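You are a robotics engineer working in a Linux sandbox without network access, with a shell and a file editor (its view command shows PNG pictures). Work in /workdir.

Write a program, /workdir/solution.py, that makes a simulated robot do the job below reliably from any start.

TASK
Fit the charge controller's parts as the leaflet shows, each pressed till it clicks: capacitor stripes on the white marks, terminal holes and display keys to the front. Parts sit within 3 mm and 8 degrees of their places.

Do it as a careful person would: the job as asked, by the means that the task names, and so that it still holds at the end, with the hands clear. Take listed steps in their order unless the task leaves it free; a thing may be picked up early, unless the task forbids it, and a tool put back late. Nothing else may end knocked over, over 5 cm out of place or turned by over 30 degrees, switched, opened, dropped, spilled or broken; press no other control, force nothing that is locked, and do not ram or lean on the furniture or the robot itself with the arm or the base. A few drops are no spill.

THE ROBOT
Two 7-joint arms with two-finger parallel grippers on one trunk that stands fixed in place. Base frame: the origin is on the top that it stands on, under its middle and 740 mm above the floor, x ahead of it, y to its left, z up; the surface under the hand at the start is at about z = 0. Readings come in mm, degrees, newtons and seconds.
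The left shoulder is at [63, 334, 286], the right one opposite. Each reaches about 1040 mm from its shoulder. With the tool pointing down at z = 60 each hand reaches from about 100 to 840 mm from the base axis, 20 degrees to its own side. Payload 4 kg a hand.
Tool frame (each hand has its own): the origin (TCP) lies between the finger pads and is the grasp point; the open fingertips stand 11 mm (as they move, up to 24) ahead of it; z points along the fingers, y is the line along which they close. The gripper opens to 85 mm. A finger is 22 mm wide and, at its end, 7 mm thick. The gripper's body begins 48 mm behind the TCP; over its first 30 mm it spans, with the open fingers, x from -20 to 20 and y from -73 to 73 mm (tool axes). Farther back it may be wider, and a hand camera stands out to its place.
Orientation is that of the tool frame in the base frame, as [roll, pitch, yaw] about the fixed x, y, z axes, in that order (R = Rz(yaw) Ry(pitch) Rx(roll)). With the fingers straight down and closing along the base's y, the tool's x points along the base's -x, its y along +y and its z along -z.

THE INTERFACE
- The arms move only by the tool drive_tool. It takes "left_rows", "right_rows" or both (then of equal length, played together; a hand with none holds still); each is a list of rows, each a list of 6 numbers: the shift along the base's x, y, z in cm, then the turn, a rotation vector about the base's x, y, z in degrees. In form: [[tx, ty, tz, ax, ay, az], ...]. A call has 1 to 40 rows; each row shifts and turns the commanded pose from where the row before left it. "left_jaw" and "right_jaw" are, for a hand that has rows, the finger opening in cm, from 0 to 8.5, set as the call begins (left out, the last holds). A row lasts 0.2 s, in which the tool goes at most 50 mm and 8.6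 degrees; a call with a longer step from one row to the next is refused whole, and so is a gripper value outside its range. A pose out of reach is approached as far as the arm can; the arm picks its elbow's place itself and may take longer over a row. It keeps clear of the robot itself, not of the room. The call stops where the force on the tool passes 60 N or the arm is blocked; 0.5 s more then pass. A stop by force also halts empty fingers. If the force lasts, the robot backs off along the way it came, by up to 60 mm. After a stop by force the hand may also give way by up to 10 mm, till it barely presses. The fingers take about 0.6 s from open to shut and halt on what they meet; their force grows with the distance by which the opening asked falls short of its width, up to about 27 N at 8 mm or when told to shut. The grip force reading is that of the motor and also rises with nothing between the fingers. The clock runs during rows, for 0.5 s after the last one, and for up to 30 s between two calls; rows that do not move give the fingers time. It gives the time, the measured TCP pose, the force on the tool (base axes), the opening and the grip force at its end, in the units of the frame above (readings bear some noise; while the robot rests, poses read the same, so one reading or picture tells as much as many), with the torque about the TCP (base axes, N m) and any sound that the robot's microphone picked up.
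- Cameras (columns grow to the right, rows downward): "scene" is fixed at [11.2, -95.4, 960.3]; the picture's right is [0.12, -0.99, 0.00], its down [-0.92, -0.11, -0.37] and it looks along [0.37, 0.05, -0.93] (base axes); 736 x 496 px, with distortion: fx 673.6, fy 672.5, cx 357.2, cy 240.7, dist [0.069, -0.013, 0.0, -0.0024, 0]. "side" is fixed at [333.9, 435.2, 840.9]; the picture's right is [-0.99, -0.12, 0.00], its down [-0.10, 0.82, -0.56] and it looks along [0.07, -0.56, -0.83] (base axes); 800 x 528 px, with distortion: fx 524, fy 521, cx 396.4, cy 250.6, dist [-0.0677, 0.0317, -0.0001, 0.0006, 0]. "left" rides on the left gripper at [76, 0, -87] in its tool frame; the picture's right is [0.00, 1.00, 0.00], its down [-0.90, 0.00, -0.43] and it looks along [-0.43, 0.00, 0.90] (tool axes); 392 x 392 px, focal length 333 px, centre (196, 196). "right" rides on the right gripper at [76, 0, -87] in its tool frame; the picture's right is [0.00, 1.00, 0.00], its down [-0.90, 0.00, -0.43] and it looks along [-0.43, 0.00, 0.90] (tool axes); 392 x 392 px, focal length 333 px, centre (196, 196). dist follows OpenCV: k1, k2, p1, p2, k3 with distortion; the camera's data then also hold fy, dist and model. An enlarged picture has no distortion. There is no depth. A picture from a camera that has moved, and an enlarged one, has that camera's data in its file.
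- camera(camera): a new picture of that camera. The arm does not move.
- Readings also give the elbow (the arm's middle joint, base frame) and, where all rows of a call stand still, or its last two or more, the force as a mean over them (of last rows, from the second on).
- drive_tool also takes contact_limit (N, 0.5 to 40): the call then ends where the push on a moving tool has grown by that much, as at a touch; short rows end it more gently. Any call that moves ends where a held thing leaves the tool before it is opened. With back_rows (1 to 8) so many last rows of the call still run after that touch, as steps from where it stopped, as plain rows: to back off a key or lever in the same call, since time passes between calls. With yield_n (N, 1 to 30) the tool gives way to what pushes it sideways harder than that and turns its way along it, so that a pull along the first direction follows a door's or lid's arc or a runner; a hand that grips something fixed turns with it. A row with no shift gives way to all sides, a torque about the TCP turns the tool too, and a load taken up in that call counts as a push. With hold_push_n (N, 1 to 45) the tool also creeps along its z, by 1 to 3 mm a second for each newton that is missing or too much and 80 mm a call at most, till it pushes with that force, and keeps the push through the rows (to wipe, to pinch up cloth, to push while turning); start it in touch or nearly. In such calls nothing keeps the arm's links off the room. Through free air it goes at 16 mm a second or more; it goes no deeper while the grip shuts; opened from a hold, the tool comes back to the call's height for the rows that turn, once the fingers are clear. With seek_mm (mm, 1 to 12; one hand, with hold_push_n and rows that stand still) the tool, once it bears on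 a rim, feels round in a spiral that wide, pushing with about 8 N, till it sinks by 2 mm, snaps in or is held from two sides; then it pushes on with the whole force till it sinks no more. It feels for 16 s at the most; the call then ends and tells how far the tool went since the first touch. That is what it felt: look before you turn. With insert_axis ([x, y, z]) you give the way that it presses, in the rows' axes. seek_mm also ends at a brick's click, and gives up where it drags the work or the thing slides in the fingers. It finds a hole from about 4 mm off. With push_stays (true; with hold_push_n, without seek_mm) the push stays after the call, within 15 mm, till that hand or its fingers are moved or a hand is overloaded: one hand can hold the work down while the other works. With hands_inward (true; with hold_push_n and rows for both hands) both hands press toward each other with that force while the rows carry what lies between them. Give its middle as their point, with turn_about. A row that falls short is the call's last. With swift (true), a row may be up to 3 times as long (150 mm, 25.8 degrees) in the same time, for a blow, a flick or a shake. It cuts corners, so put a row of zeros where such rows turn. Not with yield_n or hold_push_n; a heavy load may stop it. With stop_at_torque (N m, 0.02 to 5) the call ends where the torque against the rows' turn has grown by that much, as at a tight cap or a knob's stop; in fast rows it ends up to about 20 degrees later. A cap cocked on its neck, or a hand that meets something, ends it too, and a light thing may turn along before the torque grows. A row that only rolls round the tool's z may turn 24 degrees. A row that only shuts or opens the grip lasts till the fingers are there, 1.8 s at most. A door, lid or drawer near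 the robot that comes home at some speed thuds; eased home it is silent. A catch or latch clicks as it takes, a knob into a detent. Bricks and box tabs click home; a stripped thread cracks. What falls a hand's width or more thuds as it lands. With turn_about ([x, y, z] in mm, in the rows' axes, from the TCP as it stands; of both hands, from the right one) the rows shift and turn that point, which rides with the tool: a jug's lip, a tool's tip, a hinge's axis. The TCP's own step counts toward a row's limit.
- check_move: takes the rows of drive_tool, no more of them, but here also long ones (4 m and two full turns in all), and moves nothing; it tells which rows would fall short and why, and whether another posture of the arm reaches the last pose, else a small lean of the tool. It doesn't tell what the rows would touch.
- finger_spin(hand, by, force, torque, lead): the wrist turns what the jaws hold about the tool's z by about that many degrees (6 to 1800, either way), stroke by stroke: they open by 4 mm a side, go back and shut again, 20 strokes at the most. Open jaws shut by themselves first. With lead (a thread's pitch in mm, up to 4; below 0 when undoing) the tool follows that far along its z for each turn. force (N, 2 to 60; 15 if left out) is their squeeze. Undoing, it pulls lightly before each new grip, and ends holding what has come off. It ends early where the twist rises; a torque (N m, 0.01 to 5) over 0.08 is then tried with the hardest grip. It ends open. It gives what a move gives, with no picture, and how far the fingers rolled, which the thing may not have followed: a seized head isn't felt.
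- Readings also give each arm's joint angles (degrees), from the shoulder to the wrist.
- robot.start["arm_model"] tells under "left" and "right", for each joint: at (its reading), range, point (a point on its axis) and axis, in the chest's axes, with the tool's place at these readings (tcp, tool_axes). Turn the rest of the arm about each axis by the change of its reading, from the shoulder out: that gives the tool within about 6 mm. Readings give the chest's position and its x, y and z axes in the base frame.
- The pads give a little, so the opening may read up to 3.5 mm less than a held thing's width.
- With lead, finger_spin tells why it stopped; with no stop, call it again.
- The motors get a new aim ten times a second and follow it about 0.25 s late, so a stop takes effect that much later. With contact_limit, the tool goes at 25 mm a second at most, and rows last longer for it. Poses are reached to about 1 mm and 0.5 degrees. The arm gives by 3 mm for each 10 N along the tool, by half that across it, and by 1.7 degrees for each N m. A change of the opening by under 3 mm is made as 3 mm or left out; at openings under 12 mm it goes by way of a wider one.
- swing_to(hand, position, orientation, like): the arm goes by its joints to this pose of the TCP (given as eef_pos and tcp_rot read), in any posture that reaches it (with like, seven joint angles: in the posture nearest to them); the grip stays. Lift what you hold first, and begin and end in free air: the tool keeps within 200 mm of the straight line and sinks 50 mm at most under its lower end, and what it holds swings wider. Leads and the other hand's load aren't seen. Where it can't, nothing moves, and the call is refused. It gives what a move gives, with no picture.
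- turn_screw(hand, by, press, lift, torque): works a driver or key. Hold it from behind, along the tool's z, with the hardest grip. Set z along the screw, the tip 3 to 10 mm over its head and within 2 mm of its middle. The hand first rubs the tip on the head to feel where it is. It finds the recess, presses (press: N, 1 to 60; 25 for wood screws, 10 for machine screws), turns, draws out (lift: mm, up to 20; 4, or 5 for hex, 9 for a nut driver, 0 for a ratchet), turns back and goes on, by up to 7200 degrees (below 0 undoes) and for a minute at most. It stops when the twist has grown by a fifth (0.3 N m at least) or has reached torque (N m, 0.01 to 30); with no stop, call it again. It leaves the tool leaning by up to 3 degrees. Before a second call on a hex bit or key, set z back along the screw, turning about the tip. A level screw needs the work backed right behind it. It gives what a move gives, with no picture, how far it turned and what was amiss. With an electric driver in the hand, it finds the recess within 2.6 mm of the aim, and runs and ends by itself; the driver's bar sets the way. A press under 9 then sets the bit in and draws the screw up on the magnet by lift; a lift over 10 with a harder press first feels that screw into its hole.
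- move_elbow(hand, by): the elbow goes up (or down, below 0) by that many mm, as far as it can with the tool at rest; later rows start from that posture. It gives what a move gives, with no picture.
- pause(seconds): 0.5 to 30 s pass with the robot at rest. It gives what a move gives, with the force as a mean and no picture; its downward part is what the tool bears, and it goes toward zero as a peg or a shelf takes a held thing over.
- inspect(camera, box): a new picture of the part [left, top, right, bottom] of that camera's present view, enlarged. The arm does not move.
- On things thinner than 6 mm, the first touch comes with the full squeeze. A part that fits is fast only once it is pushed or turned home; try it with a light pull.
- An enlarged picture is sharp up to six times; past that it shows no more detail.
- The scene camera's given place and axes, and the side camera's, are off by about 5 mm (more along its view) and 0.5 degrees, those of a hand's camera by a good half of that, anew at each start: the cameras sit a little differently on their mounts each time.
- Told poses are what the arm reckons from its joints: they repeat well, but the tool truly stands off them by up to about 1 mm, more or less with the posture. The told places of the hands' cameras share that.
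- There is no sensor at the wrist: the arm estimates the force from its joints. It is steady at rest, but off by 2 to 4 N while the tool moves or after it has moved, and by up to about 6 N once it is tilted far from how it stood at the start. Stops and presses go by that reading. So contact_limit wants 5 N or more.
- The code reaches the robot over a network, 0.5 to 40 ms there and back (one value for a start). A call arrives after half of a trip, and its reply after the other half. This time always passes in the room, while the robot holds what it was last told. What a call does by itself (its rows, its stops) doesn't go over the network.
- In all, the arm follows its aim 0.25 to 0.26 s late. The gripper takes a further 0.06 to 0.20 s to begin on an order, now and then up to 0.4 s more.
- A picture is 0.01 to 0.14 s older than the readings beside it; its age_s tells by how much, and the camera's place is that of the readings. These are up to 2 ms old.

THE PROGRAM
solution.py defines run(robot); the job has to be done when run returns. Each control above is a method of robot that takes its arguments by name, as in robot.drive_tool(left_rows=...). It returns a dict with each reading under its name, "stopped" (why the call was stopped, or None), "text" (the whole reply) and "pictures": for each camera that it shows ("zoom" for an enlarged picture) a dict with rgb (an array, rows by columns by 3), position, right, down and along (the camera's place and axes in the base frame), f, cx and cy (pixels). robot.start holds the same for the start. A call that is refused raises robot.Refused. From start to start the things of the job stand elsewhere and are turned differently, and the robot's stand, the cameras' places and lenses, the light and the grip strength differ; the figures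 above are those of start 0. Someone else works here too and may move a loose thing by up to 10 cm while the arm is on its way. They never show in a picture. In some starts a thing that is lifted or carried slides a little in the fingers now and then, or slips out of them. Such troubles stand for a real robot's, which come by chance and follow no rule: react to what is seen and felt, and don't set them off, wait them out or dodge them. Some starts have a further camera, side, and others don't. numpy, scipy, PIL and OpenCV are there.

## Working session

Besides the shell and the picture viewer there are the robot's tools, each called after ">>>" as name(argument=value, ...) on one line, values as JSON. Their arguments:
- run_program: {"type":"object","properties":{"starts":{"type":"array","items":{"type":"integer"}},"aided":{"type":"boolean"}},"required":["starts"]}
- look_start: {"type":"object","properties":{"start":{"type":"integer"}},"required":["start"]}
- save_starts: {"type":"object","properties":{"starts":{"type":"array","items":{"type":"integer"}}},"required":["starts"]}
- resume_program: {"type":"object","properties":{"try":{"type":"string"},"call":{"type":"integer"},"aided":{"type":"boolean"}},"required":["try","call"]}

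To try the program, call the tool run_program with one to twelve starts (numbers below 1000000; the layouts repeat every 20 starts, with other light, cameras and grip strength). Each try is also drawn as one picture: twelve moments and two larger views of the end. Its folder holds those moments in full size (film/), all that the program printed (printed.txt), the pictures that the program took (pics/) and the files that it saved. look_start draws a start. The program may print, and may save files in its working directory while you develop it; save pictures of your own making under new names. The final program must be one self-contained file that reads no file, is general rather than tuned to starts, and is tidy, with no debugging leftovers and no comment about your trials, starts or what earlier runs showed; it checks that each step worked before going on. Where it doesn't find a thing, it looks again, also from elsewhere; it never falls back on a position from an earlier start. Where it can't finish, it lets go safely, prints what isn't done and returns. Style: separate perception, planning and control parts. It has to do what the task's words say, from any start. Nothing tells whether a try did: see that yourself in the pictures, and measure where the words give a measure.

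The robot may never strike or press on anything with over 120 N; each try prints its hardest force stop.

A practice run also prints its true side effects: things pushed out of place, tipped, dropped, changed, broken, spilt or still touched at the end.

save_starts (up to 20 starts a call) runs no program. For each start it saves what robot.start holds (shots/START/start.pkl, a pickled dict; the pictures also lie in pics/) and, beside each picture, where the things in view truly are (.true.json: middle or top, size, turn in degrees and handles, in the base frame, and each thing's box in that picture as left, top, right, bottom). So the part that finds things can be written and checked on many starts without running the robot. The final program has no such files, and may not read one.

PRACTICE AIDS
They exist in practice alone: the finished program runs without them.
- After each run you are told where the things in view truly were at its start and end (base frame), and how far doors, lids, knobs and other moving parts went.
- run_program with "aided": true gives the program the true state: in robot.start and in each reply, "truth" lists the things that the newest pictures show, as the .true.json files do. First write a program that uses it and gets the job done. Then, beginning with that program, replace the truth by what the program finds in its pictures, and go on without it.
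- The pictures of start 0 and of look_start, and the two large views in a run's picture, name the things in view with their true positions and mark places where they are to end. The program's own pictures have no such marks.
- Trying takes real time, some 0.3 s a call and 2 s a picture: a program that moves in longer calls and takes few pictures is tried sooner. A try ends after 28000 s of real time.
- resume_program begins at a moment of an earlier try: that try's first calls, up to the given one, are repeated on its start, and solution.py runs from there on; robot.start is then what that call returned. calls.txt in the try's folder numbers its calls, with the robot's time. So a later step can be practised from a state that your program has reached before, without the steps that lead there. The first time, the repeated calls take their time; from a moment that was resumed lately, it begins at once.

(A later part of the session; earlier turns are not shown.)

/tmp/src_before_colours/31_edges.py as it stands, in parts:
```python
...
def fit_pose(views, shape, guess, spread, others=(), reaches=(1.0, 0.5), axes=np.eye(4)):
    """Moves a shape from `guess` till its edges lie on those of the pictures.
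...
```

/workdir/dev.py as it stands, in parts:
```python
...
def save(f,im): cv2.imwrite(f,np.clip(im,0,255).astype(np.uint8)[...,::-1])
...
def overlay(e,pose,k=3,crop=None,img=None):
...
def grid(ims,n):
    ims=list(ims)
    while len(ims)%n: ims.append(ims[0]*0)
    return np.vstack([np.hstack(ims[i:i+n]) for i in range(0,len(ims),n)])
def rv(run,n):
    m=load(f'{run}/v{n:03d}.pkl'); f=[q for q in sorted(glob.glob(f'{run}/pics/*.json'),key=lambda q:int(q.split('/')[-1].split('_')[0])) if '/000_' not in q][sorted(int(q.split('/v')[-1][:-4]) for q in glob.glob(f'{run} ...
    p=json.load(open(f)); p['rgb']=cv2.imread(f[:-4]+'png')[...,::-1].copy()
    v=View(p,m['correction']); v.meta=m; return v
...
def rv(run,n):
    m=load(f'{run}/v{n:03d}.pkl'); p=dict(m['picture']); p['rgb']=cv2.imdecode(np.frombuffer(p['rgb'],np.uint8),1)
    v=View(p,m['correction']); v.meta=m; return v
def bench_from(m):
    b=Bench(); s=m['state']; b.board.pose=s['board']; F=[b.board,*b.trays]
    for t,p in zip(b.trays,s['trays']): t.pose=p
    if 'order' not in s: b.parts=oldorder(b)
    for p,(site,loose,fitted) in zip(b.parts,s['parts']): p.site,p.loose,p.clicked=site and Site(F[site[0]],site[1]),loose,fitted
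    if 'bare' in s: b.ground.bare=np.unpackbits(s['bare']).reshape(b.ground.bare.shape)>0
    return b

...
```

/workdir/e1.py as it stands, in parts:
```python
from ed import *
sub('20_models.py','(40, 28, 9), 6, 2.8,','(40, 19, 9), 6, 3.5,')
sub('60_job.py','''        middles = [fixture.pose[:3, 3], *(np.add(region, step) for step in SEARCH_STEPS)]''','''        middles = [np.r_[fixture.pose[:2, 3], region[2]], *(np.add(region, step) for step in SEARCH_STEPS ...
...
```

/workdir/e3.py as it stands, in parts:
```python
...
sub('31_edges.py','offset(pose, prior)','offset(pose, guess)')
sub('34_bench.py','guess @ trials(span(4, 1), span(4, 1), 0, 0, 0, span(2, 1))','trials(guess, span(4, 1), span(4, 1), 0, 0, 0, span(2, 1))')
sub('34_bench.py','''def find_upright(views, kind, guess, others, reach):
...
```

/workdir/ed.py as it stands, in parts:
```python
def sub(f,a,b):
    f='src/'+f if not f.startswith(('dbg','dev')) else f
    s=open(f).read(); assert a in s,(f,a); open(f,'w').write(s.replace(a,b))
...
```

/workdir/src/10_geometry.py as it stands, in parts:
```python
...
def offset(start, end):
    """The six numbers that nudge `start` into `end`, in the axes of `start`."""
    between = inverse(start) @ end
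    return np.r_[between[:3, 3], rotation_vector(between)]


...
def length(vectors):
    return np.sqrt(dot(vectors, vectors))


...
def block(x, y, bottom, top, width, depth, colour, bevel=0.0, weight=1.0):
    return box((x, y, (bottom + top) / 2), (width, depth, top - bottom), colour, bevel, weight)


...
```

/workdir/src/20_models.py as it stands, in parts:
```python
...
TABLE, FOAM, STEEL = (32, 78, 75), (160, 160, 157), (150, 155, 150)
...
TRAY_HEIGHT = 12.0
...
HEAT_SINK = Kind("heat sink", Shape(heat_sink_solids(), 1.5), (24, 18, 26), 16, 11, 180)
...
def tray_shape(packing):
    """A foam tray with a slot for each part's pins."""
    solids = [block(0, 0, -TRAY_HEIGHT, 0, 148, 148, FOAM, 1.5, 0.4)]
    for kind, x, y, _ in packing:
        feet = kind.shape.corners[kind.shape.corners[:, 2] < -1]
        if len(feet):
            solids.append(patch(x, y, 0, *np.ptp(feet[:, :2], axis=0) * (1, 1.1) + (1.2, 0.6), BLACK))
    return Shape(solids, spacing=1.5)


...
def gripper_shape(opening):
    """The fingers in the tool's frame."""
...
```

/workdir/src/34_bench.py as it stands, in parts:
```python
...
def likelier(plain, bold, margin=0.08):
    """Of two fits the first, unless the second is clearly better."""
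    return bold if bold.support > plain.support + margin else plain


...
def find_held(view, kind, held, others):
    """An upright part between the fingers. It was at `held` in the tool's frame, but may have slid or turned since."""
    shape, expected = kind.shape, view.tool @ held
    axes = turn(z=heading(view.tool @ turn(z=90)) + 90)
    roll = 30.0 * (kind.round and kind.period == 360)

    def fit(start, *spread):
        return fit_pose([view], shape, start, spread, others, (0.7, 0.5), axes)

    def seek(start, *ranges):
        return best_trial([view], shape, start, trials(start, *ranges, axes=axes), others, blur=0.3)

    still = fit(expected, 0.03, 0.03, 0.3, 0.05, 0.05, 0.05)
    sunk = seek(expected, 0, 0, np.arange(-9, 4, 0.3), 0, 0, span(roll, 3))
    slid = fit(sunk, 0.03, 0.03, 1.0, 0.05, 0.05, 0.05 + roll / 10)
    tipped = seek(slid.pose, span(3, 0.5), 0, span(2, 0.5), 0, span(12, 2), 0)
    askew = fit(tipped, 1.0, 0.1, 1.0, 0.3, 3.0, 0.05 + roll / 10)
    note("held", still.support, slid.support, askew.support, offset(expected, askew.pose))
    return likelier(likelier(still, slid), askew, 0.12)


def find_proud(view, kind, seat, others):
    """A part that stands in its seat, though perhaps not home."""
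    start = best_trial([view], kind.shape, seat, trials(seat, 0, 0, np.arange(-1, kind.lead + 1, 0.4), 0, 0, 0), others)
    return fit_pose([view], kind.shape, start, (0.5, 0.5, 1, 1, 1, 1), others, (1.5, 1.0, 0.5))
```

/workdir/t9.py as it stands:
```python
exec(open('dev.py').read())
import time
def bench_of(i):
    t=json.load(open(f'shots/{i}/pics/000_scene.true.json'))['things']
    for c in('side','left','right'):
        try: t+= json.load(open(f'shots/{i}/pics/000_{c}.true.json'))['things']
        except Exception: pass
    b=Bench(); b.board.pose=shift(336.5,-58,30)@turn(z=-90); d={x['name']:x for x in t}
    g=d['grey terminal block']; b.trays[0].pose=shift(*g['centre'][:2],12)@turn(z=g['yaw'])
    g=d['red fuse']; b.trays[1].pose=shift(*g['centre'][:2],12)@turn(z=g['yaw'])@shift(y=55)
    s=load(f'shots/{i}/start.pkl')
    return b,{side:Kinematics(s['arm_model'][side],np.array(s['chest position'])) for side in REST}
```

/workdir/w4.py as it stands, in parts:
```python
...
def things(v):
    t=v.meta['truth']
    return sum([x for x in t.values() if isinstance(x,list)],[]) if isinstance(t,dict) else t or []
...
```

```bash
cd /workdir && cat src/50_arm.py src/60_job.py; cat dbg.py ed.py
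```

```text
# ==========================================================================
# Control
# ==========================================================================

class Setback(Exception):
    """A step didn't work."""


class Lost(Exception):
    """A part can't be fitted."""


class Arm:
    """One arm with its gripper and its camera.

    The tool's told position is steadily a little off the one that its
    camera's place implies. All poses here are those of the camera.
    """

    def __init__(self, robot, side):
        self.robot, self.side, self.reply = robot, side, robot.start
        self.lens = robot.start["pictures"][side]
        self.kinematics = Kinematics(robot.start["arm_model"][side], np.array(robot.start["chest position"]))
        self.correction, self.clicked = np.eye(4), False
        self.load, self.held, self.width = None, np.eye(4), 0.0
        self.pose = self.aim = View(self.lens).tool
        self.bias = self.pose[:3, 3] - self.reading("eef_pos")

    def reading(self, name):
        return np.array(self.reply[f"{self.side}_{name}"], float)

    @property
    def opening(self):
        return float(self.reading("opening"))

    def fingers(self):
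        return gripper_shape(self.opening), self.pose

    def height_over(self, site):
        """How far the load stands over a site."""
        return (self.pose @ self.held)[2, 3] - site.pose[2, 3]

    def take(self, reply):
        """Notes what a move reports. Tells whether it ran to its end."""
        self.reply = reply
        self.pose = shift(*self.reading("eef_pos") + self.bias)
        self.pose[:3, :3] = Rotation.from_euler("xyz", self.reading("tcp_rot"), degrees=True).as_matrix()
        self.clicked |= any(sound in str(reply.get("heard")) for sound in ("snap", "click"))
        if self.load and self.opening < 0.4 * self.width:
            self.load.lose(self.pose[:3, 3] * (1, 1, 0))
            self.load, self.aim = None, self.pose
            raise Setback("it slipped out of the fingers")
        return not reply["stopped"]

    def drive(self, rows, jaw=None, **options):
        options[f"{self.side}_rows"] = [[float(value) for value in row] for row in rows]
        if jaw is not None:
            options[f"{self.side}_jaw"] = float(np.clip(jaw, 0, 85)) / 10
        return self.take(self.robot.drive_tool(**options))

    def move(self, *targets, jaw=None, step=40.0, rest=2, **options):
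        """Goes straight through the targets. Tells whether it got to the last one."""
        poses = [self.aim]
        for target in targets:
            poses += path(poses[-1], target, step)
        rows = [np.r_[(b[:3, 3] - a[:3, 3]) / 10, rotation_vector(b @ inverse(a))] for a, b in zip(poses, poses[1:])]
        rows += [np.zeros(6)] * rest
        ended = all(self.drive(rows[first:first + 40], jaw, **options) for first in range(0, len(rows), 40))
        return self.arrive(targets[-1], ended)

    def arrive(self, target, ended):
        miss = offset(self.pose, target)
        there = ended and length(miss[:3]) < 3.0 and length(miss[3:]) < 1.5
        self.aim = target if there else self.pose
        return there

    def swing(self, target, angles):
        """Goes by the joints to a pose, in the posture nearest to these angles. Tells whether the arm would."""
        turns = Rotation.from_matrix(target[:3, :3]).as_euler("xyz", degrees=True)
        try:
            reply = self.robot.swing_to(hand=self.side, position=(target[:3, 3] - self.bias).tolist(),
                                        orientation=turns.tolist(), like=angles.tolist())
        except self.robot.Refused:
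            note("REFUSED", self.reading("joint angles"), angles)
            return False
        self.arrive(target, self.take(reply))
        if reply["stopped"]:
            raise Setback("the arm was stopped on its way")
        return True

    def travel(self, target, *later):
        """Goes up, and across to over the target, in a posture that also suits the poses that come later."""
        above = raised(target, TRAVEL_HEIGHT)
        _, goal = self.kinematics.posture(above, *later)
        if goal is None:
            raise Setback("out of reach")
        if self.aim[2, 3] < TRAVEL_HEIGHT - 3 and not self.move(raised(self.aim, TRAVEL_HEIGHT), rest=1):
            raise Setback("the arm was stopped on its way up")
        for _ in range(6):
            now = self.reading("joint angles")
            if self.kinematics.dip(now, goal) < 15 and self.swing(above, goal):
                return
            stages = (now + share * (goal - now) for share in (0.5, 0.25))
            if not any(self.swing(raised(self.kinematics.pose(stage), TRAVEL_HEIGHT + 15), stage) for stage in stages):
                self.move(shift(*unit(above[:3, 3] + 100 * UP - self.aim[:3, 3]) * 60) @ self.aim)
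        raise Setback("no way there")

    def push(self, force):
        """Presses straight down with that force."""
        self.drive([np.zeros(6)] * 4, hold_push_n=force, insert_axis=[0, 0, -1])
        self.aim = self.pose

    def set_jaw(self, opening):
        self.drive([np.zeros(6)] * 3, opening)

    def release(self):
        """Lets go of the load and draws back."""
        self.load = None
        self.set_jaw(self.opening + 5)
        self.move(shift(z=25) @ self.aim, step=10, rest=0)

    def peer(self, tool, *zoom):
        """Takes a picture from a pose, with empty fingers well apart."""
        self.travel(tool)
        if not self.load and self.opening < 80:
            self.set_jaw(85)
        return self.look(*zoom)

    def look(self, point=None, radius=None):
        """A picture of the hand's camera; with a point, enlarged to the ball of that radius round it."""
        if point is None:
            reply = self.robot.camera(camera=self.side)
        else:
            size, focal = self.lens["rgb"].shape[0], self.lens["f"]
            local = carry(inverse(self.pose @ CAMERA_MOUNT @ self.correction), point)
            half = int(np.clip(radius * focal / local[2], size / 12 + 1, size / 2))
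            middle = np.clip(local[:2] / local[2] * focal + (self.lens["cx"], self.lens["cy"]), half, size - half)
            left, top = (int(value) - half for value in middle)
            reply = self.robot.inspect(camera=self.side, box=[left, top, left + 2 * half, top + 2 * half])
        picture, = reply["pictures"].values()
        view = View(picture, self.correction)
        self.bias += 0.25 * (view.tool[:3, 3] - self.reading("eef_pos") - self.bias)
        self.pose = view.tool
        return view


class Job:
    """The steps of the work, each checked before the next."""

    STEPS = 16

    def __init__(self, robot):
        self.robot, self.bench = robot, Bench()
        self.arms = {side: Arm(robot, side) for side in REST}
        self.reach = {side: arm.kinematics for side, arm in self.arms.items()}

    def use(self, side, place=(0, 0, 0)):
        """The arm of that side, once the other is out of its way to that place."""
        arm = self.arms[side]
        other, = (each for each in self.arms.values() if each is not arm)
        aside = (RAISED if is_foreign(arm.kinematics, place) else REST)[other.side]
        if length(offset(other.pose, aside)[:3]) > 10:
            other.travel(aside)
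        return arm

    def around(self, arm, *but):
        return self.bench.things(*but) + [arm.fingers()]

    # Looking

    def survey(self):
        """Finds the board and the trays, and how the hands' cameras sit."""
        bench, board = self.bench, self.bench.board
        view = View(self.robot.start["pictures"]["scene"])
        bench.ground.note(view)
        for fixture in (board, *bench.trays):
            middle, headings = REGIONS[fixture.name]
            _, fixture.pose = locate(view, bench.contents(fixture), middle, 200, headings)
        self.sight(self.use(board.side), board, REGIONS[board.name][1])
        for tray in bench.trays:
            arm, views = self.use(tray.side), []
            for look in CALIBRATION_LOOKS:
                views.append(arm.peer(looking_at(board.pose[:3, 3], *look), board.pose[:3, 3], 125))
                bench.ground.note(views[-1])
            arm.correction, board.pose, support = calibrate(views, board.pose)
            note("cal", arm.side, offset(np.eye(4), arm.correction), board.pose[:3, 3], heading(board.pose), support)
            self.sight(arm, tray, REGIONS[tray.name][1])

    def sight(self, arm, fixture, headings=None):
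        """Looks for a fixture where it was last seen, and failing that from other places."""
        region = REGIONS[fixture.name][0]
        headings = heading(fixture.pose) + span(37.5, 7.5) if headings is None else headings
        middles = [np.r_[fixture.pose[:2, 3], region[2]], *(np.add(region, step) for step in SEARCH_STEPS)]
        for middle in middles:
            for _ in range(2):
                view = arm.peer(overview(middle, arm.kinematics))
                self.bench.ground.note(view)
                fit = find_fixture(view, self.bench.contents(fixture), middle, 130, headings)
                note("fixture", fixture.name, offset(fixture.pose, fit.pose), fit.support)
                centred = length((fit.pose[:3, 3] - middle)[:2]) < 35
                if centred and fit.support > 0.33:
                    fixture.pose = fit.pose
                    return
                if centred or fit.support < 0.25:
                    break
                middle = np.r_[fit.pose[:2, 3], region[2]]
        raise Setback(f"the {fixture.name} is not to be seen")

    def sight_close(self, arm, fixture):
        """Refines a fixture's pose from just over it. Tells whether it is still there."""
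        fit = find_again(arm.look(), fixture, self.around(arm, fixture))
        note("close", fixture.name, offset(fixture.pose, fit.pose), fit.support)
        if fit.support > 0.45:
            fixture.pose = fit.pose
        return fit.support > 0.45

    def sight_load(self, arm):
        """Finds where the part now sits between the fingers."""
        kind = arm.load.kind
        note("CUR", arm.held)
        view = arm.look(kind.middle(arm.pose @ arm.held), 30)
        fit = find_held(view, kind, arm.held, self.around(arm))
        note("hand", offset(view.tool @ arm.held, fit.pose), fit.support)
        if fit.support < 0.3:
            raise Setback("it has turned in the fingers")
        arm.held = inverse(view.tool) @ fit.pose

    def examine(self, part, album, point):
        """Looks at a point from several sides, and notes the part's pose if it lies there."""
        arm = self.use(side_of(point))
        tools = viewpoints(point, Relief(self.bench), arm.kinematics, 4)
        if len(tools) > 1:
            pose = find_loose([arm.peer(tool, point, 48) for tool in tools], album, point, self.bench.things())
            if pose is not None:
                part.settle(pose)

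    def hunt(self, part):
        """Seeks a part, round its last known place and then all over the bench."""
        for fixture in sorted((self.bench.board, *self.bench.trays), key=lambda each: each.side == side_of(part.last)):
            self.sight(self.use(fixture.side), fixture)
        album, tried = Album(part.kind), []
        for middle, angles, count in hunting_order(part.last):
            arm = self.use(side_of(middle))
            tool = overview(middle, arm.kinematics, angles)
            if arm.kinematics.posture(tool)[1] is None:
                continue
            view = arm.peer(tool)
            self.bench.ground.note(view)
            points = sightings(view, album, self.bench, arm.fingers(), part.last)
            note("sightings", *points[:count])
            for point in points[:count]:
                if all(length((point - other)[:2]) > 10 for other in tried):
                    tried.append(point)
                    self.examine(part, album, point)
                    if part.pose is not None:
                        return
        raise Lost("it is nowhere to be seen")

    def review(self):
        """Looks at each fitted part again. One that isn't seen home in its seat is to be sought."""
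        board = self.bench.board
        arm = self.use(board.side)
        arm.peer(looking_at(board.pose[:3, 3], *REVIEW_LOOK))
        if not self.sight_close(arm, board):
            self.sight(arm, board)
            arm.peer(looking_at(board.pose[:3, 3], *REVIEW_LOOK))
        for part in self.bench.parts:
            middle = part.kind.middle(part.pose)
            fit = find_proud(arm.look(middle, 35), part.kind, part.pose, self.around(arm, part))
            note("review", part.kind.name, offset(part.pose, fit.pose), fit.support)
            if fit.support < 0.35 or length(offset(part.pose, fit.pose)[:3]) > 2.5:
                part.lose(middle)

    # Handling

    def pick(self, arm, part, plan):
        """Takes a part up, and notes how it sits between the fingers."""
        kind, grasp, expected = part.kind, plan.grasp, part.pose
        tool = expected @ grasp.tool
        arm.travel(before(tool), tool)
        arm.move(before(tool), jaw=plan.opening)
        part.lose(kind.middle(expected))
        views = [arm.look(kind.middle(expected), 35)]
        fit = find_near(views, kind, expected, self.around(arm), 6)
        note("above", offset(expected, fit.pose), fit.support)
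        if fit.support < 0.4 or length(offset(expected, fit.pose)[:3]) > 5:
            raise Setback("it is not in its place")
        tool = fit.pose @ grasp.tool
        part.misses += (grasp.held,)
        if not (arm.move(shift(z=35) @ tool, contact_limit=15) and arm.move(tool, step=5, contact_limit=8)):
            raise Setback("the fingers met something")
        views.append(arm.look(kind.middle(fit.pose), 28))
        near = find_near(views[1:], kind, fit.pose, self.around(arm), 1.6)
        pose = find_near(views, kind, fit.pose, self.around(arm), 0).pose
        note("at", offset(fit.pose, pose), near.support)
        if near.support < 0.33:
            raise Setback("it is not between the fingers")
        arm.set_jaw(0)
        if abs(arm.opening - grasp.width) > 3:
            arm.set_jaw(plan.opening)
            raise Setback("the fingers did not get hold of it")
        part.misses, part.clicked = part.misses[:-1], False
        arm.load, arm.held, arm.width = part, squeezed(kind, inverse(views[-1].tool) @ pose), grasp.width
        arm.move(shift(z=kind.lead + 4) @ arm.aim, step=4, rest=0)

    def enter(self, arm, site):
        """Feels the held part into a seat or a slot."""
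        kind = arm.load.kind
        entered = min(kind.lead - 1.2, 4.5)
        arm.travel(*[site.pose @ inverse(arm.held)] * 2)
        arm.clicked = False
        for attempt, (across, along, force) in enumerate(FEELERS):
            arm.move(shift(z=kind.lead + 10) @ site.pose @ inverse(arm.held), step=5 if attempt else 40)
            if not self.sight_close(arm, site.fixture):
                self.sight(arm, site.fixture)
                arm.travel(*[site.pose @ inverse(arm.held)] * 2)
                continue
            self.sight_load(arm)
            tool = site.pose @ inverse(arm.held)
            tool = shift(*np.cross(tool[:3, 1], UP) * across + tool[:3, 1] * along) @ tool
            arm.move(shift(z=kind.lead + 2.5) @ tool, step=5)
            arm.move(shift(z=-3) @ tool, step=2, rest=0, contact_limit=6)
            note("touch", offset(site.pose, arm.pose @ arm.held))
            for push in sorted({10, force, 15 if kind.stiff else 10}):
                if arm.height_over(site) > entered and not arm.clicked:
                    arm.push(push)
                    note("rim", arm.height_over(site))
            if arm.height_over(site) <= entered or arm.clicked:
                return
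        raise Setback("it does not go in")

    def insert(self, arm, site):
        """Sets the held part in a site. In its seat it is pressed, as far as the grip bears it, till it clicks."""
        part = arm.load
        self.enter(arm, site)
        part.site = site
        for force in (15, 19, 23, 26) if part.seated else (8,):
            if not arm.clicked and arm.height_over(site) > -1.5:
                arm.push(force)
                note("push", force, arm.height_over(site), arm.clicked)
        part.clicked = arm.clicked and part.seated
        arm.release()

    def lay(self, arm, goal):
        """Lays the held part down on the table. It may roll or tip, so it is to be sought there."""
        part, tool = arm.load, goal @ inverse(arm.held)
        arm.travel(tool, tool)
        if arm.move(shift(z=15) @ tool, contact_limit=15):
            arm.move(shift(z=-4) @ tool, step=2, rest=0, contact_limit=5)
        note("laid", (arm.pose @ arm.held)[2, 3] - goal[2, 3])
        part.lose(part.kind.middle(goal))
        arm.release()

    def press(self, part):
        """Presses on the top of a part that stands in its seat, till it clicks."""
        kind, seat = part.kind, part.site
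        plan = Planner(self.bench, part, self.reach).press()
        if plan is None:
            raise Setback("there is no room to press on it")
        arm, tool = self.use(plan[0]), plan[1]
        arm.travel(before(tool), tool)
        arm.move(before(tool), jaw=0)
        fit = find_proud(arm.look(kind.middle(seat.pose), 35), kind, seat.pose, self.around(arm, part))
        note("seated", offset(seat.pose, fit.pose), fit.support)
        if fit.support < 0.4:
            part.lose(kind.middle(seat.pose))
            raise Setback("it does not stand in its seat")
        arm.clicked = False
        arm.move(shift(z=kind.lead + 4) @ tool)
        arm.move(shift(z=-3) @ tool, step=2, rest=0, contact_limit=6)
        for force in (15, 22, 29, 36):
            if not arm.clicked:
                arm.push(force)
                note("push", force, arm.pose[2, 3] - tool[2, 3], arm.clicked)
        part.clicked = arm.clicked
        arm.move(shift(z=25) @ arm.aim, step=10)

    def empty_hands(self):
        for arm in self.arms.values():
            if arm.load:
                planner = Planner(self.bench, arm.load, self.reach)
                self.lay(arm, planner.riddance(arm.side, arm.pose, arm.held, arm.width))

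    # The order of the work

    def advance(self, part):
        """Takes the next step towards fitting a part."""
        self.empty_hands()
        if part.pose is None:
            return self.hunt(part)
        if part.seated:
            return self.press(part)
        plan, fixture = Planner(self.bench, part, self.reach).next_move()
        if plan is None:
            raise Lost("there is no way to take it up")
        arm = self.use(plan.side, part.pose[:3, 3])
        note("plan", fixture and fixture.name, arm.side, 180 - lean(part.pose @ plan.grasp.tool), 180 - lean(plan.goal @ inverse(plan.grasp.held)), plan.grasp.width, plan.opening, plan.goal[:3, 3])
        self.pick(arm, part, plan)
        if fixture:
            self.insert(arm, Site(fixture, inverse(fixture.pose) @ plan.goal))
        else:
            self.lay(arm, plan.goal)

    def fit(self, part):
        note("=====", part.kind.name)
        for _ in range(self.STEPS):
            try:
                self.advance(part)
            except Setback as setback:
                note("TROUBLE", setback)
                print(f"{part.kind.name}: {setback}")
            if part.fitted:
                return
        raise Lost("it could not be fitted")

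    def work(self):
        self.survey()
        for _ in range(3):
            for part in self.bench.parts:
                if not part.fitted:
                    self.fit(part)
            self.review()
            if all(part.fitted for part in self.bench.parts):
                return

    def withdraw(self):
        """Lets go of anything held and takes both hands clear."""
        with suppress(Setback):
            self.empty_hands()
        for arm in self.arms.values():
            with suppress(Setback):
                arm.travel(REST[arm.side])


def run(robot):
    job = Job(robot)
    try:
        job.work()
    except (Setback, Lost) as trouble:
        print(f"Stopped: {trouble}.")
    job.withdraw()
    left = [part.kind.name for part in job.bench.parts if not part.fitted]
    print(f"Not fitted: {', '.join(left)}." if left else "All parts are fitted.")


import pickle, sys
np.set_printoptions(precision=2,suppress=True,linewidth=200)
LOG=open('log.txt','w'); CALLS=[0]; NOTES=[]
HELD=[None]; LAST=[None]
def note(*a):
    if a[0] in('REF','CUR'): HELD[0]=a[1]; a=a[:1]
    s=' '.join(f'{x:.2f}' if isinstance(x,float) else str(x) for x in a); LOG.write(s+'\n'); LOG.flush(); NOTES.append(s)
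    if s.startswith(('REFUSED')): print(CALLS[0],[n for n in NOTES if n.startswith('=====')][-1:],s)
class Spy:
    def __init__(s,robot): s.r=robot; s.start=robot.start; s.Refused=robot.Refused
    def __getattr__(s,name):
        f=getattr(s.r,name)
        def g(**o):
            r=f(**o); CALLS[0]+=1; LAST[0]=r.get('truth')
            if name in('drive_tool','swing_to'):
                h=o.get('hand') or ('left' if 'left_rows' in o else 'right')
                ex={k:v for k,v in r.items() if not k.startswith(('left','right','chest','stopped')) and k not in('text','pictures','truth','clock','arm_model')}
                opt={k:v for k,v in o.items() if 'rows' not in k and k!='insert_axis'} if name=='drive_tool' else f"SWING to {np.round(o['position'],1)} like {np.round(o['like'])} got {np.round(r[h+'_joint angles'])} E{r[h+'_elbow']}"
                ex={k:v for k,v in ex.items() if 'so far' not in k}
                if any('leant' in k for k in ex): print(CALLS[0],ex)
                LOG.write(f"   #{CALLS[0]} {r['clock']} {h[0]} {r[h+'_eef_pos']} {r[h+'_tcp_rot']} F{r[h+'_force']} op {r[h+'_opening']}/{r[h+'_gripper_force']} E{r[h+'_elbow'][1]} {opt or ''} {(r['stopped'] or '')[:110]} {ex or ''}\n")
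            elif r.get('pictures'):
                p=dict(list(r['pictures'].values())[0]); p['rgb']=cv2.imencode('.png',np.asarray(p['rgb'],np.uint8))[1].tobytes()
                arm=JOB[0].arms.get(o.get('camera')) if JOB else None
                m=dict(picture=p,camera=o.get('camera'),correction=arm.correction if arm else np.eye(4),opening=arm.opening if arm else 0,state=state() if JOB else None,truth=r.get('truth'),held=HELD[0])
                pickle.dump(m,open(f'v{CALLS[0]:03d}.pkl','wb'))
                LOG.write(f"   #{CALLS[0]} {name} {o.get('camera')}"+(f" aim-cam {offset(View(list(r["pictures"].values())[0]).tool,arm.pose)} bias {arm.bias}" if arm else '')+'\n')
            LOG.flush()
            return r
        return g
JOB=[]
def state():
    j=JOB[0]; b=j.bench
    return dict(order=1,board=b.board.pose,trays=[t.pose for t in b.trays],parts=[(p.site and ([b.board,*b.trays].index(p.site.fixture),p.site.place),p.loose,p.clicked) for p in b.parts],bare=np.packbits(b.ground.bare),load={s:a.load and b.parts.index(a.load) for s,a in j.arms.items()},arms={s:(a.correction,a.bias.copy(),a.pose) for s,a in j.arms.items()})
_init=Job.__init__
def init(self,robot): _init(self,robot); JOB[:]=[self]
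Job.__init__=init
_run=run
def run(robot):
    _run(Spy(robot))
    print('clicked',sum(p.fitted for p in JOB[0].bench.parts),'rim',sum(n.startswith('rim') for n in NOTES),'calls',CALLS[0])
def sub(f,a,b):
    f='src/'+f if not f.startswith(('dbg','dev')) else f
    s=open(f).read(); assert a in s,(f,a); open(f,'w').write(s.replace(a,b))
def cut(f,a,b,new):
    f='src/'+f if not f.startswith(('dbg','dev')) else f
    s=open(f).read(); i=s.index(a); j=s.index(b,i) if b else len(s); open(f,'w').write(s[:i]+new+s[j:])
```

```bash
cd /workdir && cat dev.py sm.py; cat w4.py; cat w2.py; ls runs | tail -30; cat ds.py | head -60; cat u9.py; cat u11.py
```

```text
import glob,pickle,sys,json
exec(''.join(open(f).read() for f in sorted(glob.glob('/workdir/src/*.py'))))
np.set_printoptions(precision=2,suppress=True,linewidth=170)
def load(f): return pickle.load(open(f,'rb'))
def save(f,im): cv2.imwrite(f,np.clip(im,0,255).astype(np.uint8)[...,::-1])
HE0={'left':nudge([-0.87,-2.83,1.94,-0.07,-0.05,-0.23]),'right':nudge([1.17,0.69,-5.08,-0.13,-0.16,0])}
def ortho(views,pose,xr,yr,z=0,s=8):
    X,Y=np.meshgrid(np.arange(xr[0]*s,xr[1]*s)/s,np.arange(yr[1]*s,yr[0]*s,-1)/s)
    P=carry(pose,np.stack([X,Y,0*X+z],-1)); out=np.zeros(X.shape+(3,),np.float32)
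    for v in views:
        uv=v.project(P); m=v.inside(uv,-.5); out[m]=v.sample(uv)[m]
    return out
def overlay(e,pose,k=3,crop=None,img=None):
    v=e.view; im=cv2.resize(np.clip(v.rgb*1.25,0,255).astype(np.uint8),None,fx=k,fy=k,interpolation=cv2.INTER_CUBIC) if img is None else img
    if len(e.points):
      uv=(v.project(carry(pose,e.points))+.5)*k-.5; m=e.misses(pose); sc=v.focal[0]/np.linalg.norm(pose[:3,3]-v.eye)
      for p,w,x,d in zip(uv,e.weights,e.expected,m):
        if x<.03: continue
        c=(0,255,0) if w>.3*x and abs(d)<max(.35*sc,.8) else (255,0,255)
        cv2.circle(im,tuple(np.round(p*16).astype(int)),14,c,-1,cv2.LINE_AA,4)
    return im
def crop(im,v,P,r,k,out=300):
    c=(v.project(P)+.5)*k; rr=int(r*k*v.focal[0]/np.linalg.norm(P-v.eye))
    return cv2.resize(cv2.getRectSubPix(im,(2*rr,2*rr),tuple(c)),(out,out),interpolation=cv2.INTER_AREA)
def mosaic(fs,he):
    ps=[load(f) for f in sorted(fs)]; n=max(int(f[-5]) for f in fs)+1
    p=dict(ps[0]); p['rgb']=np.vstack([np.hstack([q['rgb'] for q in ps[i:i+n]]) for i in range(0,len(ps),n)]); return View(p,he)
def grid(ims,n):
    ims=list(ims)
    while len(ims)%n: ims.append(ims[0]*0)
    return np.vstack([np.hstack(ims[i:i+n]) for i in range(0,len(ims),n)])
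def rv(run,n):
    m=load(f'{run}/v{n:03d}.pkl'); f=[q for q in sorted(glob.glob(f'{run}/pics/*.json'),key=lambda q:int(q.split('/')[-1].split('_')[0])) if '/000_' not in q][sorted(int(q.split('/v')[-1][:-4]) for q in glob.glob(f'{run}/v*.pkl')).index(n)]
    p=json.load(open(f)); p['rgb']=cv2.imread(f[:-4]+'png')[...,::-1].copy()
    v=View(p,m['correction']); v.meta=m; return v
KINDS={k.name:k for k,_ in LEAFLET}
def wrist_angle(pose):
    x, y, _, _ = Rotation.from_matrix(pose[:3, :3]).as_quat()
    return 315 + wrapped(2 * np.degrees(np.arctan2(y, x)) - 315)

def rv(run,n):
    m=load(f'{run}/v{n:03d}.pkl'); p=dict(m['picture']); p['rgb']=cv2.imdecode(np.frombuffer(p['rgb'],np.uint8),1)
    v=View(p,m['correction']); v.meta=m; return v
def bench_from(m):
    b=Bench(); s=m['state']; b.board.pose=s['board']; F=[b.board,*b.trays]
    for t,p in zip(b.trays,s['trays']): t.pose=p
    if 'order' not in s: b.parts=oldorder(b)
    for p,(site,loose,fitted) in zip(b.parts,s['parts']): p.site,p.loose,p.clicked=site and Site(F[site[0]],site[1]),loose,fitted
    if 'bare' in s: b.ground.bare=np.unpackbits(s['bare']).reshape(b.ground.bare.shape)>0
    return b

def oldorder(b): return sorted(b.parts,key=lambda p:(b.trays.index(p.slot.fixture),-p.slot.place[1,3],p.slot.place[0,3]))
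def note(*a): pass
import sys,re
for run in sys.argv[1:]:
    print('##',run); cur=None; n=0
    for l in open(run+'/log.txt'):
        l=l.strip()
        m=re.match(r'#(\d+)',l)
        if m: n=m.group(1); continue
        w=l.split()
        if not w: continue
        v=[float(x) for x in re.findall(r'-?\d+\.\d*',l)]
        if w[0]=='=====':
            if cur: print(cur)
            cur=f'{n:>3} {w[1][:5]:5}'; continue
        if cur is None: continue
        if w[0]=='above': cur+=f' ab{v[-1]:.2f}'+(f'({v[0]:.0f},{v[1]:.0f})' if max(abs(v[0]),abs(v[1]))>2.5 else '')
        elif w[0]=='at': cur+=f' at{v[-1]:.2f}'
        elif w[0]=='hand': cur+=f' H{n}({v[0]:.1f},{v[1]:.1f},{v[2]:.1f}|{v[3]:.0f},{v[4]:.0f}){v[-1]:.2f}' if max(map(abs,v[:6]))>.7 else ''
        elif w[0]=='touch': cur+=f' T({v[0]:.1f},{v[1]:.1f},{v[2]:.1f})'
        elif w[0] in('rim','seek'): cur+=f' {w[0][0]}{v[0]:.1f}'
        elif w[0]=='push': cur+=f' {w[1]}:{v[0]:.1f}'+('!' if w[-1]=='True' else '')
        elif w[0]=='seated': cur+=f' S{v[2]:.1f}/{v[-1]:.2f}'
        elif w[0]=='TROUBLE': cur+=' '+l[:40]
    print(cur)
exec(open('dev.py').read())
import re
def things(v):
    t=v.meta['truth']
    return sum([x for x in t.values() if isinstance(x,list)],[]) if isinstance(t,dict) else t or []
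def helds(run):
    L=open(run+'/log.txt').read().split('\n'); name=None; first=True
    for i,l in enumerate(L):
        if l.startswith('====='): name=l[6:]
        if l.startswith('plan'): first=True
        if l=='CUR' and 'inspect' in L[i+1]:
            yield name,int(L[i+1].split()[0][1:]),first,L[i+2],L[i+3]; first=False
if __name__=='__main__':
  for run in sys.argv[1:]:
    for name,n,first,a,b in helds(run):
        o=np.array(re.findall(r'-?\d+\.\d*',b),float)
        v=rv(run,n); t=min((e for e in things(v) if e['name']==name),key=lambda e:length(np.array(e['centre'])-v.tool[:3,3]),default=None)
        P=v.tool@v.meta['held']
        if np.abs(o[:6]).max()>.7 or (t and first and (t['tilt']>1 or abs(wrapped(t['yaw']-heading(P),180))>2.5)): print(run[-7:],n,name[:8],a[5:20],o,'| lean',round(lean(P),1),'head',round(heading(P)),'| truth',t and (t['tilt'],t['yaw']))
exec(open('dev.py').read())
run=sys.argv[1]; name=sys.argv[2]; ims=[]
for n in map(int,sys.argv[3:]):
    v=rv(run,n); t=v.meta['truth']
    if isinstance(t,dict): t=sum([x for x in t.values() if isinstance(x,list)],[])
    print(n,v.tool[:3,3],[{k:e[k] for k in e if k not in('name','box','size')} for e in t if name in e['name'] and length(np.array(e['centre'])-v.tool[:3,3])<60])
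    ims.append(cv2.resize(np.clip(v.rgb*1.2,0,255),(520,520),interpolation=cv2.INTER_CUBIC))
save('pics/a.png',grid(ims,3))
014_start5
015_start27
015_start28
015_start29
015_start30
015_start31
015_start32
015_start33
015_start34
015_start35
015_start5
016_start40
016_start41
016_start42
016_start43
016_start44
016_start46
016_start47
016_start48
016_start49
016_start51
017_start52
017_start53
017_start54
017_start55
017_start56
017_start57
018_start52
018_start54
mock
from dev import *
import time
def cases(pattern='runs/016_*'):
    out=[]
    for run in sorted(glob.glob(pattern)):
        for d in load(run+'/data.pkl'):
            d['run']=run; d['kind']=oldorder(Bench())[d['part']].kind; out.append(d)
    return out
CASES=cases()
from u2 import *
from multiprocessing import Pool
POSES=load('poses016.pkl')
def world(i):
    d=CASES[i]; v=rv(d['run'],d['close'][0]); b=bench_from(v.meta); s=load(f"shots/{int(d['run'][-2:])%20}/start.pkl")
    K={k:Kinematics(s['arm_model'][k],np.array(s['chest position'])) for k in REST}
    part=b.parts[d['part']]; part.put(POSES[i])
    done=[p.site.place[:2,3] for p in b.parts if p.site and p.site.fixture is b.board]
    # everything before it in the leaflet is fitted
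    waiting=list(b.parts)
    for kind,place in LEAFLET:
        p=next(p for p in waiting if p.kind is kind); waiting.remove(p); seat=Site(b.board,shift(*place))
        if p is part: return b,K,part,seat
        p.site=seat
def pitch(t): return np.degrees(np.arctan2(t[2,0],-t[2,2]))
def one(i):
    if POSES[i] is None: return None
    b,K,part,seat=world(i); out=f"{i} {part.kind.name[:6]} t{lean(part.pose):.0f} z{part.kind.middle(part.pose)[2]:.0f}:"; t=time.time()
    for step in range(5):
        plan,fx=Planner(b,part,K).next_move(seat)
        if plan is None: out+=' NONE'; break
        out+=f" {pitch(part.pose@plan.grasp.tool):.0f}>{pitch(plan.goal@inverse(plan.grasp.held)):.0f}"+('B' if fx is b.board else 'S' if fx else 'T')
        if fx is b.board: break
        if fx: part.site=Site(fx,inverse(fx.pose)@plan.goal)
        else: part.put(plan.goal)
    else: out+=' LOOP'
    return out+f' {time.time()-t:.0f}s'
if __name__=='__main__':
    cv2.setNumThreads(1)
    ids=list(map(int,sys.argv[1:])) or range(96)
    with Pool(2) as P: R=[r for r in P.map(one,ids,1) if r]
    for k,r in enumerate(R): print(f'{r:54}',end='\n' if k%3==2 else '')
from u2 import *
from multiprocessing import Pool
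POSES=load('poses016.pkl'); N=[]
def note(*a): N[:]=a
import dev; dev.note=note
def bench_at(i,v):
    b=bench_from(v.meta)
    for j in range(i):
        if CASES[j]['run']==CASES[i]['run'] and POSES[j] is not None: b.parts[CASES[j]['part']].put(POSES[j])
    return b
def one(i):
    d=CASES[i]; kind=d['kind']
    if not d['close']: return None
    v=rv(d['run'],d['over'][0]); b=bench_at(i,v); c=centre(kind,POSES[i]); A=Album(kind)
    S=sightings(v,A,b,(gripper_shape(v.meta['opening']),v.tool),d['at'])
    ok=[length(np.cross(p-c,unit(c-v.eye)))<13 for p in S]; r=ok.index(True) if any(ok) else -1
    views=[rv(d['run'],n) for n in d['close']]; p=find_loose(views,A,S[r] if r>=0 else c,b.things())
    f=lambda:'%2.0f %4.0f %2.0f %2.0f'%(N[4]*100,N[5],N[6]*100,N[7]*100)
    e='NONE' if p is None else min(length(carry(p,kind.shape.corners)-carry(q,kind.shape.corners)).max() for q in (kind.turns(POSES[i]) if kind is not KNOB else replace(kind,period=5).turns(POSES[i])))
    out=f"{i} {kind.name[:6]} r{r} {e if p is None else round(e,1)} {f()}"
    # false trials: the same kind beside the true part; a like kind on it
    b.parts[d['part']].put(POSES[i]); rng=np.random.default_rng(i); a=rng.uniform(0,7)
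    k2=[GREY_BLOCK,KNOB,BUZZER,HEAT_SINK,GREEN_BLOCK,kind][i%6]
    p=find_loose(views,Album(k2),c+(25*np.cos(a),25*np.sin(a),0),b.things())
    return out+(f' | {k2.name[:5]} {f()}' if p is not None else '')
if __name__=='__main__':
    cv2.setNumThreads(1)
    ids=list(map(int,sys.argv[1:])) or range(96)
    with Pool(2) as P: R=[r for r in P.map(one,ids,1) if r]
    for k,r in enumerate(R): print(f'{r:40}',end='\n' if k%4==3 else '')
```

```bash
cd /workdir && cat mock.py
```

```text
import os,sys
exec(open('/workdir/t9.py').read())
def painted_board():
    out=[]
    for s in BOARD.solids:
        if not s.stroke: out.append(s); continue
        x,y,z=s.pose[:3,3]; a,b=s.half[:2]
        if s.round and a>3: out+=[spot(x,y,.0,2*a+.7,WHITE),spot(x,y,.03,2*a-.7,LACQUER)]
        elif not s.round: out+=[patch(x+i*a,y,0,.7,2*b,WHITE) for i in(1,-1)]+[patch(x,y+i*b,0,2*a,.7,WHITE) for i in(1,-1)]
    return Shape(out)
PB=painted_board()
def _put(s,pose): s.site,s.loose=None,pose
Part.put=_put
class Mock:
    class Refused(Exception): pass
    def __init__(s,i,drop=None,done=0):
        s.start=load(f'/workdir/shots/{i}/start.pkl'); s.b,s.K=bench_of(i) if os.chdir('/workdir') is None else 0
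        s.T={k:View(s.start['pictures'][k]).tool for k in REST}; s.bias={k:s.T[k][:3,3]-s.start[k+'_eef_pos'] for k in REST}
        s.q={k:np.array(s.start[k+'_joint angles']) for k in REST}; s.op={k:85. for k in REST}; s.hold={}; s.t=0; s.drop=drop or {}; s.heard=None
    def reply(s,stopped=None):
        for k,(p,h) in s.hold.items(): p.put(s.T[k]@h)
        r=dict(stopped=stopped,clock=s.t,text='',pictures={},heard=s.heard); s.heard=None; s.t+=1
        for k in REST: r.update({k+'_eef_pos':np.round(s.T[k][:3,3]-s.bias[k],1).tolist(),k+'_tcp_rot':np.round(Rotation.from_matrix(s.T[k][:3,:3]).as_euler('xyz',degrees=True),2).tolist(),k+'_opening':s.op[k],k+'_joint angles':s.q[k].tolist(),k+'_force':[0,0,0],k+'_gripper_force':0,k+'_elbow':[0,0,0]})
        return r
    def swing_to(s,hand,position,orientation,like):
        s.T[hand]=shift(*position+s.bias[hand]); s.T[hand][:3,:3]=Rotation.from_euler('xyz',orientation,degrees=True).as_matrix(); s.q[hand]=np.array(like)
        if hand in s.hold and s.hold[hand][0].kind.name in s.drop:
            p,_=s.hold.pop(hand); p.put(s.drop.pop(p.kind.name)); s.op[hand]=0.; return s.reply('left')
        return s.reply()
    def site(s,p,P):
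        for st in [Site(s.b.board,shift(*pl)) for k,pl in LEAFLET if k is p.kind]+[p.slot]:
            o=min((offset(t,P) for t in replace(p.kind,period=180).turns(st.pose)),key=lambda o:length(o[3:])); t=P@inverse(nudge(o))
            if length(o[:2])<1.2 and length(o[3:5])<5 and (abs(o[5])<10 or p.kind is KNOB) and o[2]<p.kind.lead: return Site(st.fixture,inverse(st.fixture.pose)@t),o[2]
        return None,0
    def drive_tool(s,**o):
        k='left' if 'left_rows' in o else 'right'; jaw=o.get(k+'_jaw')
        if jaw is not None:
            jaw*=10
            if k in s.hold and jaw>s.op[k]:
                p,h=s.hold.pop(k); P=s.T[k]@h; st,_=s.site(p,P)
                if st: p.site=st
                else:
                    Q=attitudes(p.kind,P)[0]; Q[:3,3]=P[:3,3]; Q[2,3]-=carry(Q,p.kind.shape.corners)[:,2].min(); p.put(Q); print('  mock: laid at',Q[:3,3],lean(Q),'from z',carry(P,p.kind.shape.corners)[:,2].min())
            if k not in s.hold:
                for p in s.b.parts:
                    c=carry(inverse(s.T[k])@p.pose,np.concatenate(p.kind.shape.hulls[:1] if p.kind is not DISPLAY else p.kind.shape.hulls[1:2]) if p.kind not in(CHOKE,HEAT_SINK) else p.kind.shape.corners[(18 if p.kind is CHOKE else 0):])
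                    if c[:,0].min()<11 and c[:,0].max()>-11 and c[:,2].min()<24 and np.abs(c[:,1]).max()<s.op[k]/2+1 and jaw<np.ptp(c[:,1]) and not p.clicked:
                        s.hold[k]=p,squeezed(p.kind,inverse(s.T[k])@p.pose); jaw=min(p.kind.size,key=lambda w:abs(w-np.ptp(c[:,1]))); break
                s.op[k]=float(jaw)
        for r in o[k+'_rows']:
            T=turn(*r[3:])@s.T[k]; T[:3,3]=s.T[k][:3,3]+np.array(r[:3])*10; s.T[k]=T
            if k in s.hold and o.get('contact_limit') and r[2]<0:
                p,h=s.hold[k]; st,z=s.site(p,T@h)
                if st and z<1: s.T[k]=shift(z=1-z)@T; return s.reply('touch')
                c=carry(T@h,p.kind.shape.corners); gap=Relief(s.b,p).clearance(c)
                if not st and gap<0 and (gap<-3 or c[:,2].min()<5): return s.reply('touch')
        if k in s.hold and o.get('hold_push_n',0)>17:
            p,h=s.hold[k]; st,z=s.site(p,s.T[k]@h)
            if st and st.fixture is s.b.board and z>.5: s.T[k]=shift(z=-z)@s.T[k]; s.heard='snap'; p.clicked=True
        elif o.get('hold_push_n',0)>17:
            for p in s.b.parts:
                if p.site and not p.fitted and p.site.fixture is s.b.board and length((p.pose[:3,3]-s.T[k][:3,3])[:2])<6: s.heard='snap'; p.clicked=True
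        return s.reply()
    def camera(s,camera): return s.inspect(camera,None)
    def inspect(s,camera,box):
        p=dict(s.start['pictures'][camera]); h,w=p['rgb'].shape[:2]
        if camera in REST:
            C=s.T[camera]@CAMERA_MOUNT; p.update(position=C[:3,3],right=C[:3,0],down=C[:3,1],along=C[:3,2])
        if box: z=w/(box[2]-box[0]); p.update(f=p['f']*z,cx=(p['cx']-box[0])*z,cy=(p['cy']-box[1])*z)
        v=View(p); th=[(PB if a is BOARD else a,b) for a,b in s.b.things()]+([(gripper_shape(s.op[camera]),s.T[camera])] if camera in REST else [])
        px=np.stack(np.meshgrid(np.arange(w),np.arange(h)),-1).astype(float); im=np.zeros((h,w,3)); ends=[v.project(carry(b,a.corners)) for a,b in th]
        for y in range(0,h,98):
            for x in range(0,w,98):
                near=[t for t,e in zip(th,ends) if (e.max(0)>(x-9,y-9)).all() and (e.min(0)<(x+107,y+107)).all()] or th[1:2]; q=px[y:y+98,x:x+98]
                im[y:y+98,x:x+98]=Scene(near).paint(v.eye,v.rays(q).reshape(-1,3))[0].reshape(q.shape[:2]+(3,))
        p['rgb']=np.clip(cv2.GaussianBlur(im,(0,0),.7)+np.random.randn(h,w,3)*1.5,0,255).astype(np.uint8)
        r=s.reply(); r['pictures']={camera:p}; return r
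exec(open('/workdir/dbg.py').read())
if __name__=='__main__':
    D={}
    for a in sys.argv[2:]:
        import pickle; j,name=a.split(':'); D[next(k.name for k,_ in LEAFLET if k.name.startswith(name))]=pickle.load(open('poses016.pkl','rb'))[int(j)]
    m=Mock(int(sys.argv[1]),D); os.makedirs('/workdir/runs/mock',exist_ok=True); os.chdir('/workdir/runs/mock'); LOG=open('log.txt','w'); run(m)
    print([p.kind.name for p in m.b.parts if not p.fitted])
```

```bash
cd /workdir && cp -r src src_017 && python3 - <<'E'
from ed import *
sub('20_models.py','block(0, 0, -TRAY_HEIGHT, 0, 148, 148, FOAM, 1.5, 0.4)','block(0, 0, -TRAY_HEIGHT, 0, 152, 156, FOAM, 0.3, 0.4)')
sub('34_bench.py','''    return likelier(likelier(still, slid), askew, 0.12)
''','''    upright = likelier(still, slid)
    return likelier(upright, askew, 0.12) if length(offset(upright.pose, askew.pose)[3:5]) > 6 else upright
''')
E
grep -n "review" runs/017_start5[2356]/log.txt | grep -i "heat" | head -20; grep -c . runs/017_start52/log.txt
```

```text
runs/017_start52/log.txt:601:review heat sink [-0.31  0.67 -0.82  1.16  0.22  0.32] 0.96
runs/017_start52/log.txt:603:review heat sink [-0.44  1.45 -2.71  1.37  0.37  1.99] 0.78
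runs/017_start52/log.txt:662:review heat sink [-0.24  0.77 -0.95  1.17  0.1   0.32] 0.94
runs/017_start52/log.txt:664:review heat sink [ 0.4  -1.51 -3.   -0.7  -0.42  2.79] 0.75
runs/017_start52/log.txt:722:review heat sink [-0.26  0.74 -1.04  1.17  0.07  0.29] 0.95
runs/017_start52/log.txt:724:review heat sink [-0.4   1.72 -2.44  2.    0.74  1.65] 0.71
runs/017_start53/log.txt:603:review heat sink [ 0.74  0.24  0.34  0.81 -1.45 -0.42] 0.92
runs/017_start53/log.txt:605:review heat sink [-0.44  1.42 -2.54  1.16  0.09  2.08] 0.77
runs/017_start53/log.txt:665:review heat sink [-0.4   0.76 -1.03  1.1   0.12 -0.29] 0.97
runs/017_start53/log.txt:667:review heat sink [ 0.43 -1.65 -1.78 -1.77 -0.44  1.73] 0.75
runs/017_start55/log.txt:561:review heat sink [-0.73 -0.21  0.4  -0.93  1.5  -0.16] 0.91
runs/017_start55/log.txt:563:review heat sink [ 0.39 -1.4  -2.54 -0.95  0.05  2.18] 0.77
runs/017_start55/log.txt:623:review heat sink [-0.68 -0.18  0.31 -0.91  1.5  -0.24] 0.90
runs/017_start55/log.txt:625:review heat sink [ 0.46 -1.33 -2.54 -1.   -0.02  2.04] 0.76
runs/017_start55/log.txt:684:review heat sink [-0.79 -0.18  0.34 -0.85  1.5  -0.21] 0.91
runs/017_start55/log.txt:686:review heat sink [ 0.4  -1.41 -2.11 -1.8  -0.3   1.36] 0.76
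runs/017_start56/log.txt:583:review heat sink [ 0.76  0.29  0.28  0.87 -1.38  0.13] 0.91
runs/017_start56/log.txt:585:review heat sink [ 0.37 -1.47 -2.46 -1.41 -0.19  1.8 ] 0.75
runs/017_start56/log.txt:645:review heat sink [-0.35  0.62 -1.04  1.34  0.04  0.21] 0.94
runs/017_start56/log.txt:647:review heat sink [ 0.31 -1.2  -2.8  -0.44 -0.08  2.64] 0.75
732
```

```bash
cd /workdir && sed -n 598,606p runs/017_start52/log.txt | cut -c1-150; cat > x1.py <<'E'
exec(open('dev.py').read())
run='runs/017_start52'; ims=[]
import re
L=open(run+'/log.txt').read().split('\n')
ns=[int(L[i-1].split()[0][1:]) for i,l in enumerate(L) if l.startswith('review heat')][:2]
for n in ns:
    v=rv(run,n); b=bench_from(v.meta)
    p=[p for p in b.parts if p.kind is HEAT_SINK][ns.index(n)]
    others=b.things(p)+[(gripper_shape(v.meta['opening']),v.tool)]
    f=find_proud(v,p.kind,p.pose,others); print(offset(p.pose,f.pose),f.support)
    g=fit_pose([v],p.kind.shape,p.pose,(.5,.5,1,1,1,1),others,(1.,.5)); print(offset(p.pose,g.pose),g.support)
    h=fit_pose([v],p.kind.shape,p.pose,(.01,)*6,others,(.5,)); print(h.support)
    ims+=[overlay(x.outlines[0],x.pose,k=2)[100:700,100:700] for x in (f,h)]
save('pics/a.png',grid(ims,2))
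E
python3 x1.py
```

```text
   #392 inspect left aim-cam [0. 0. 0. 0. 0. 0.] bias [-0.87  0.73 -0.43]
review ring choke [ 0.46 -0.07 -0.96 -0.16 -0.97  0.19] 0.79
   #393 inspect left aim-cam [ 0. -0.  0. -0.  0.  0.] bias [-0.87  0.73 -0.43]
review heat sink [-0.31  0.67 -0.82  1.16  0.22  0.32] 0.96
   #394 inspect left aim-cam [0. 0. 0. 0. 0. 0.] bias [-0.87  0.73 -0.43]
review heat sink [-0.44  1.45 -2.71  1.37  0.37  1.99] 0.78
   #395 inspect left aim-cam [0. 0. 0. 0. 0. 0.] bias [-0.87  0.73 -0.43]
review capacitor [ 0.19 -0.09 -0.65 -0.52 -1.53  0.01] 0.79
   #396 inspect left aim-cam [-0.  0. -0.  0. -0. -0.] bias [-0.87  0.73 -0.43]
[-0.31  0.67 -0.82  1.16  0.22  0.32] 0.958284091901226
[ 0.8   0.23  0.31  0.82 -1.25  0.18] 0.9071087831679289
0.7365643295824535
[-0.44  1.45 -2.71  1.37  0.37  1.99] 0.7756965848937402
[ 0.54 -0.72 -0.31 -1.61 -1.    0.29] 0.7326981438271959
0.6409219626007803
```

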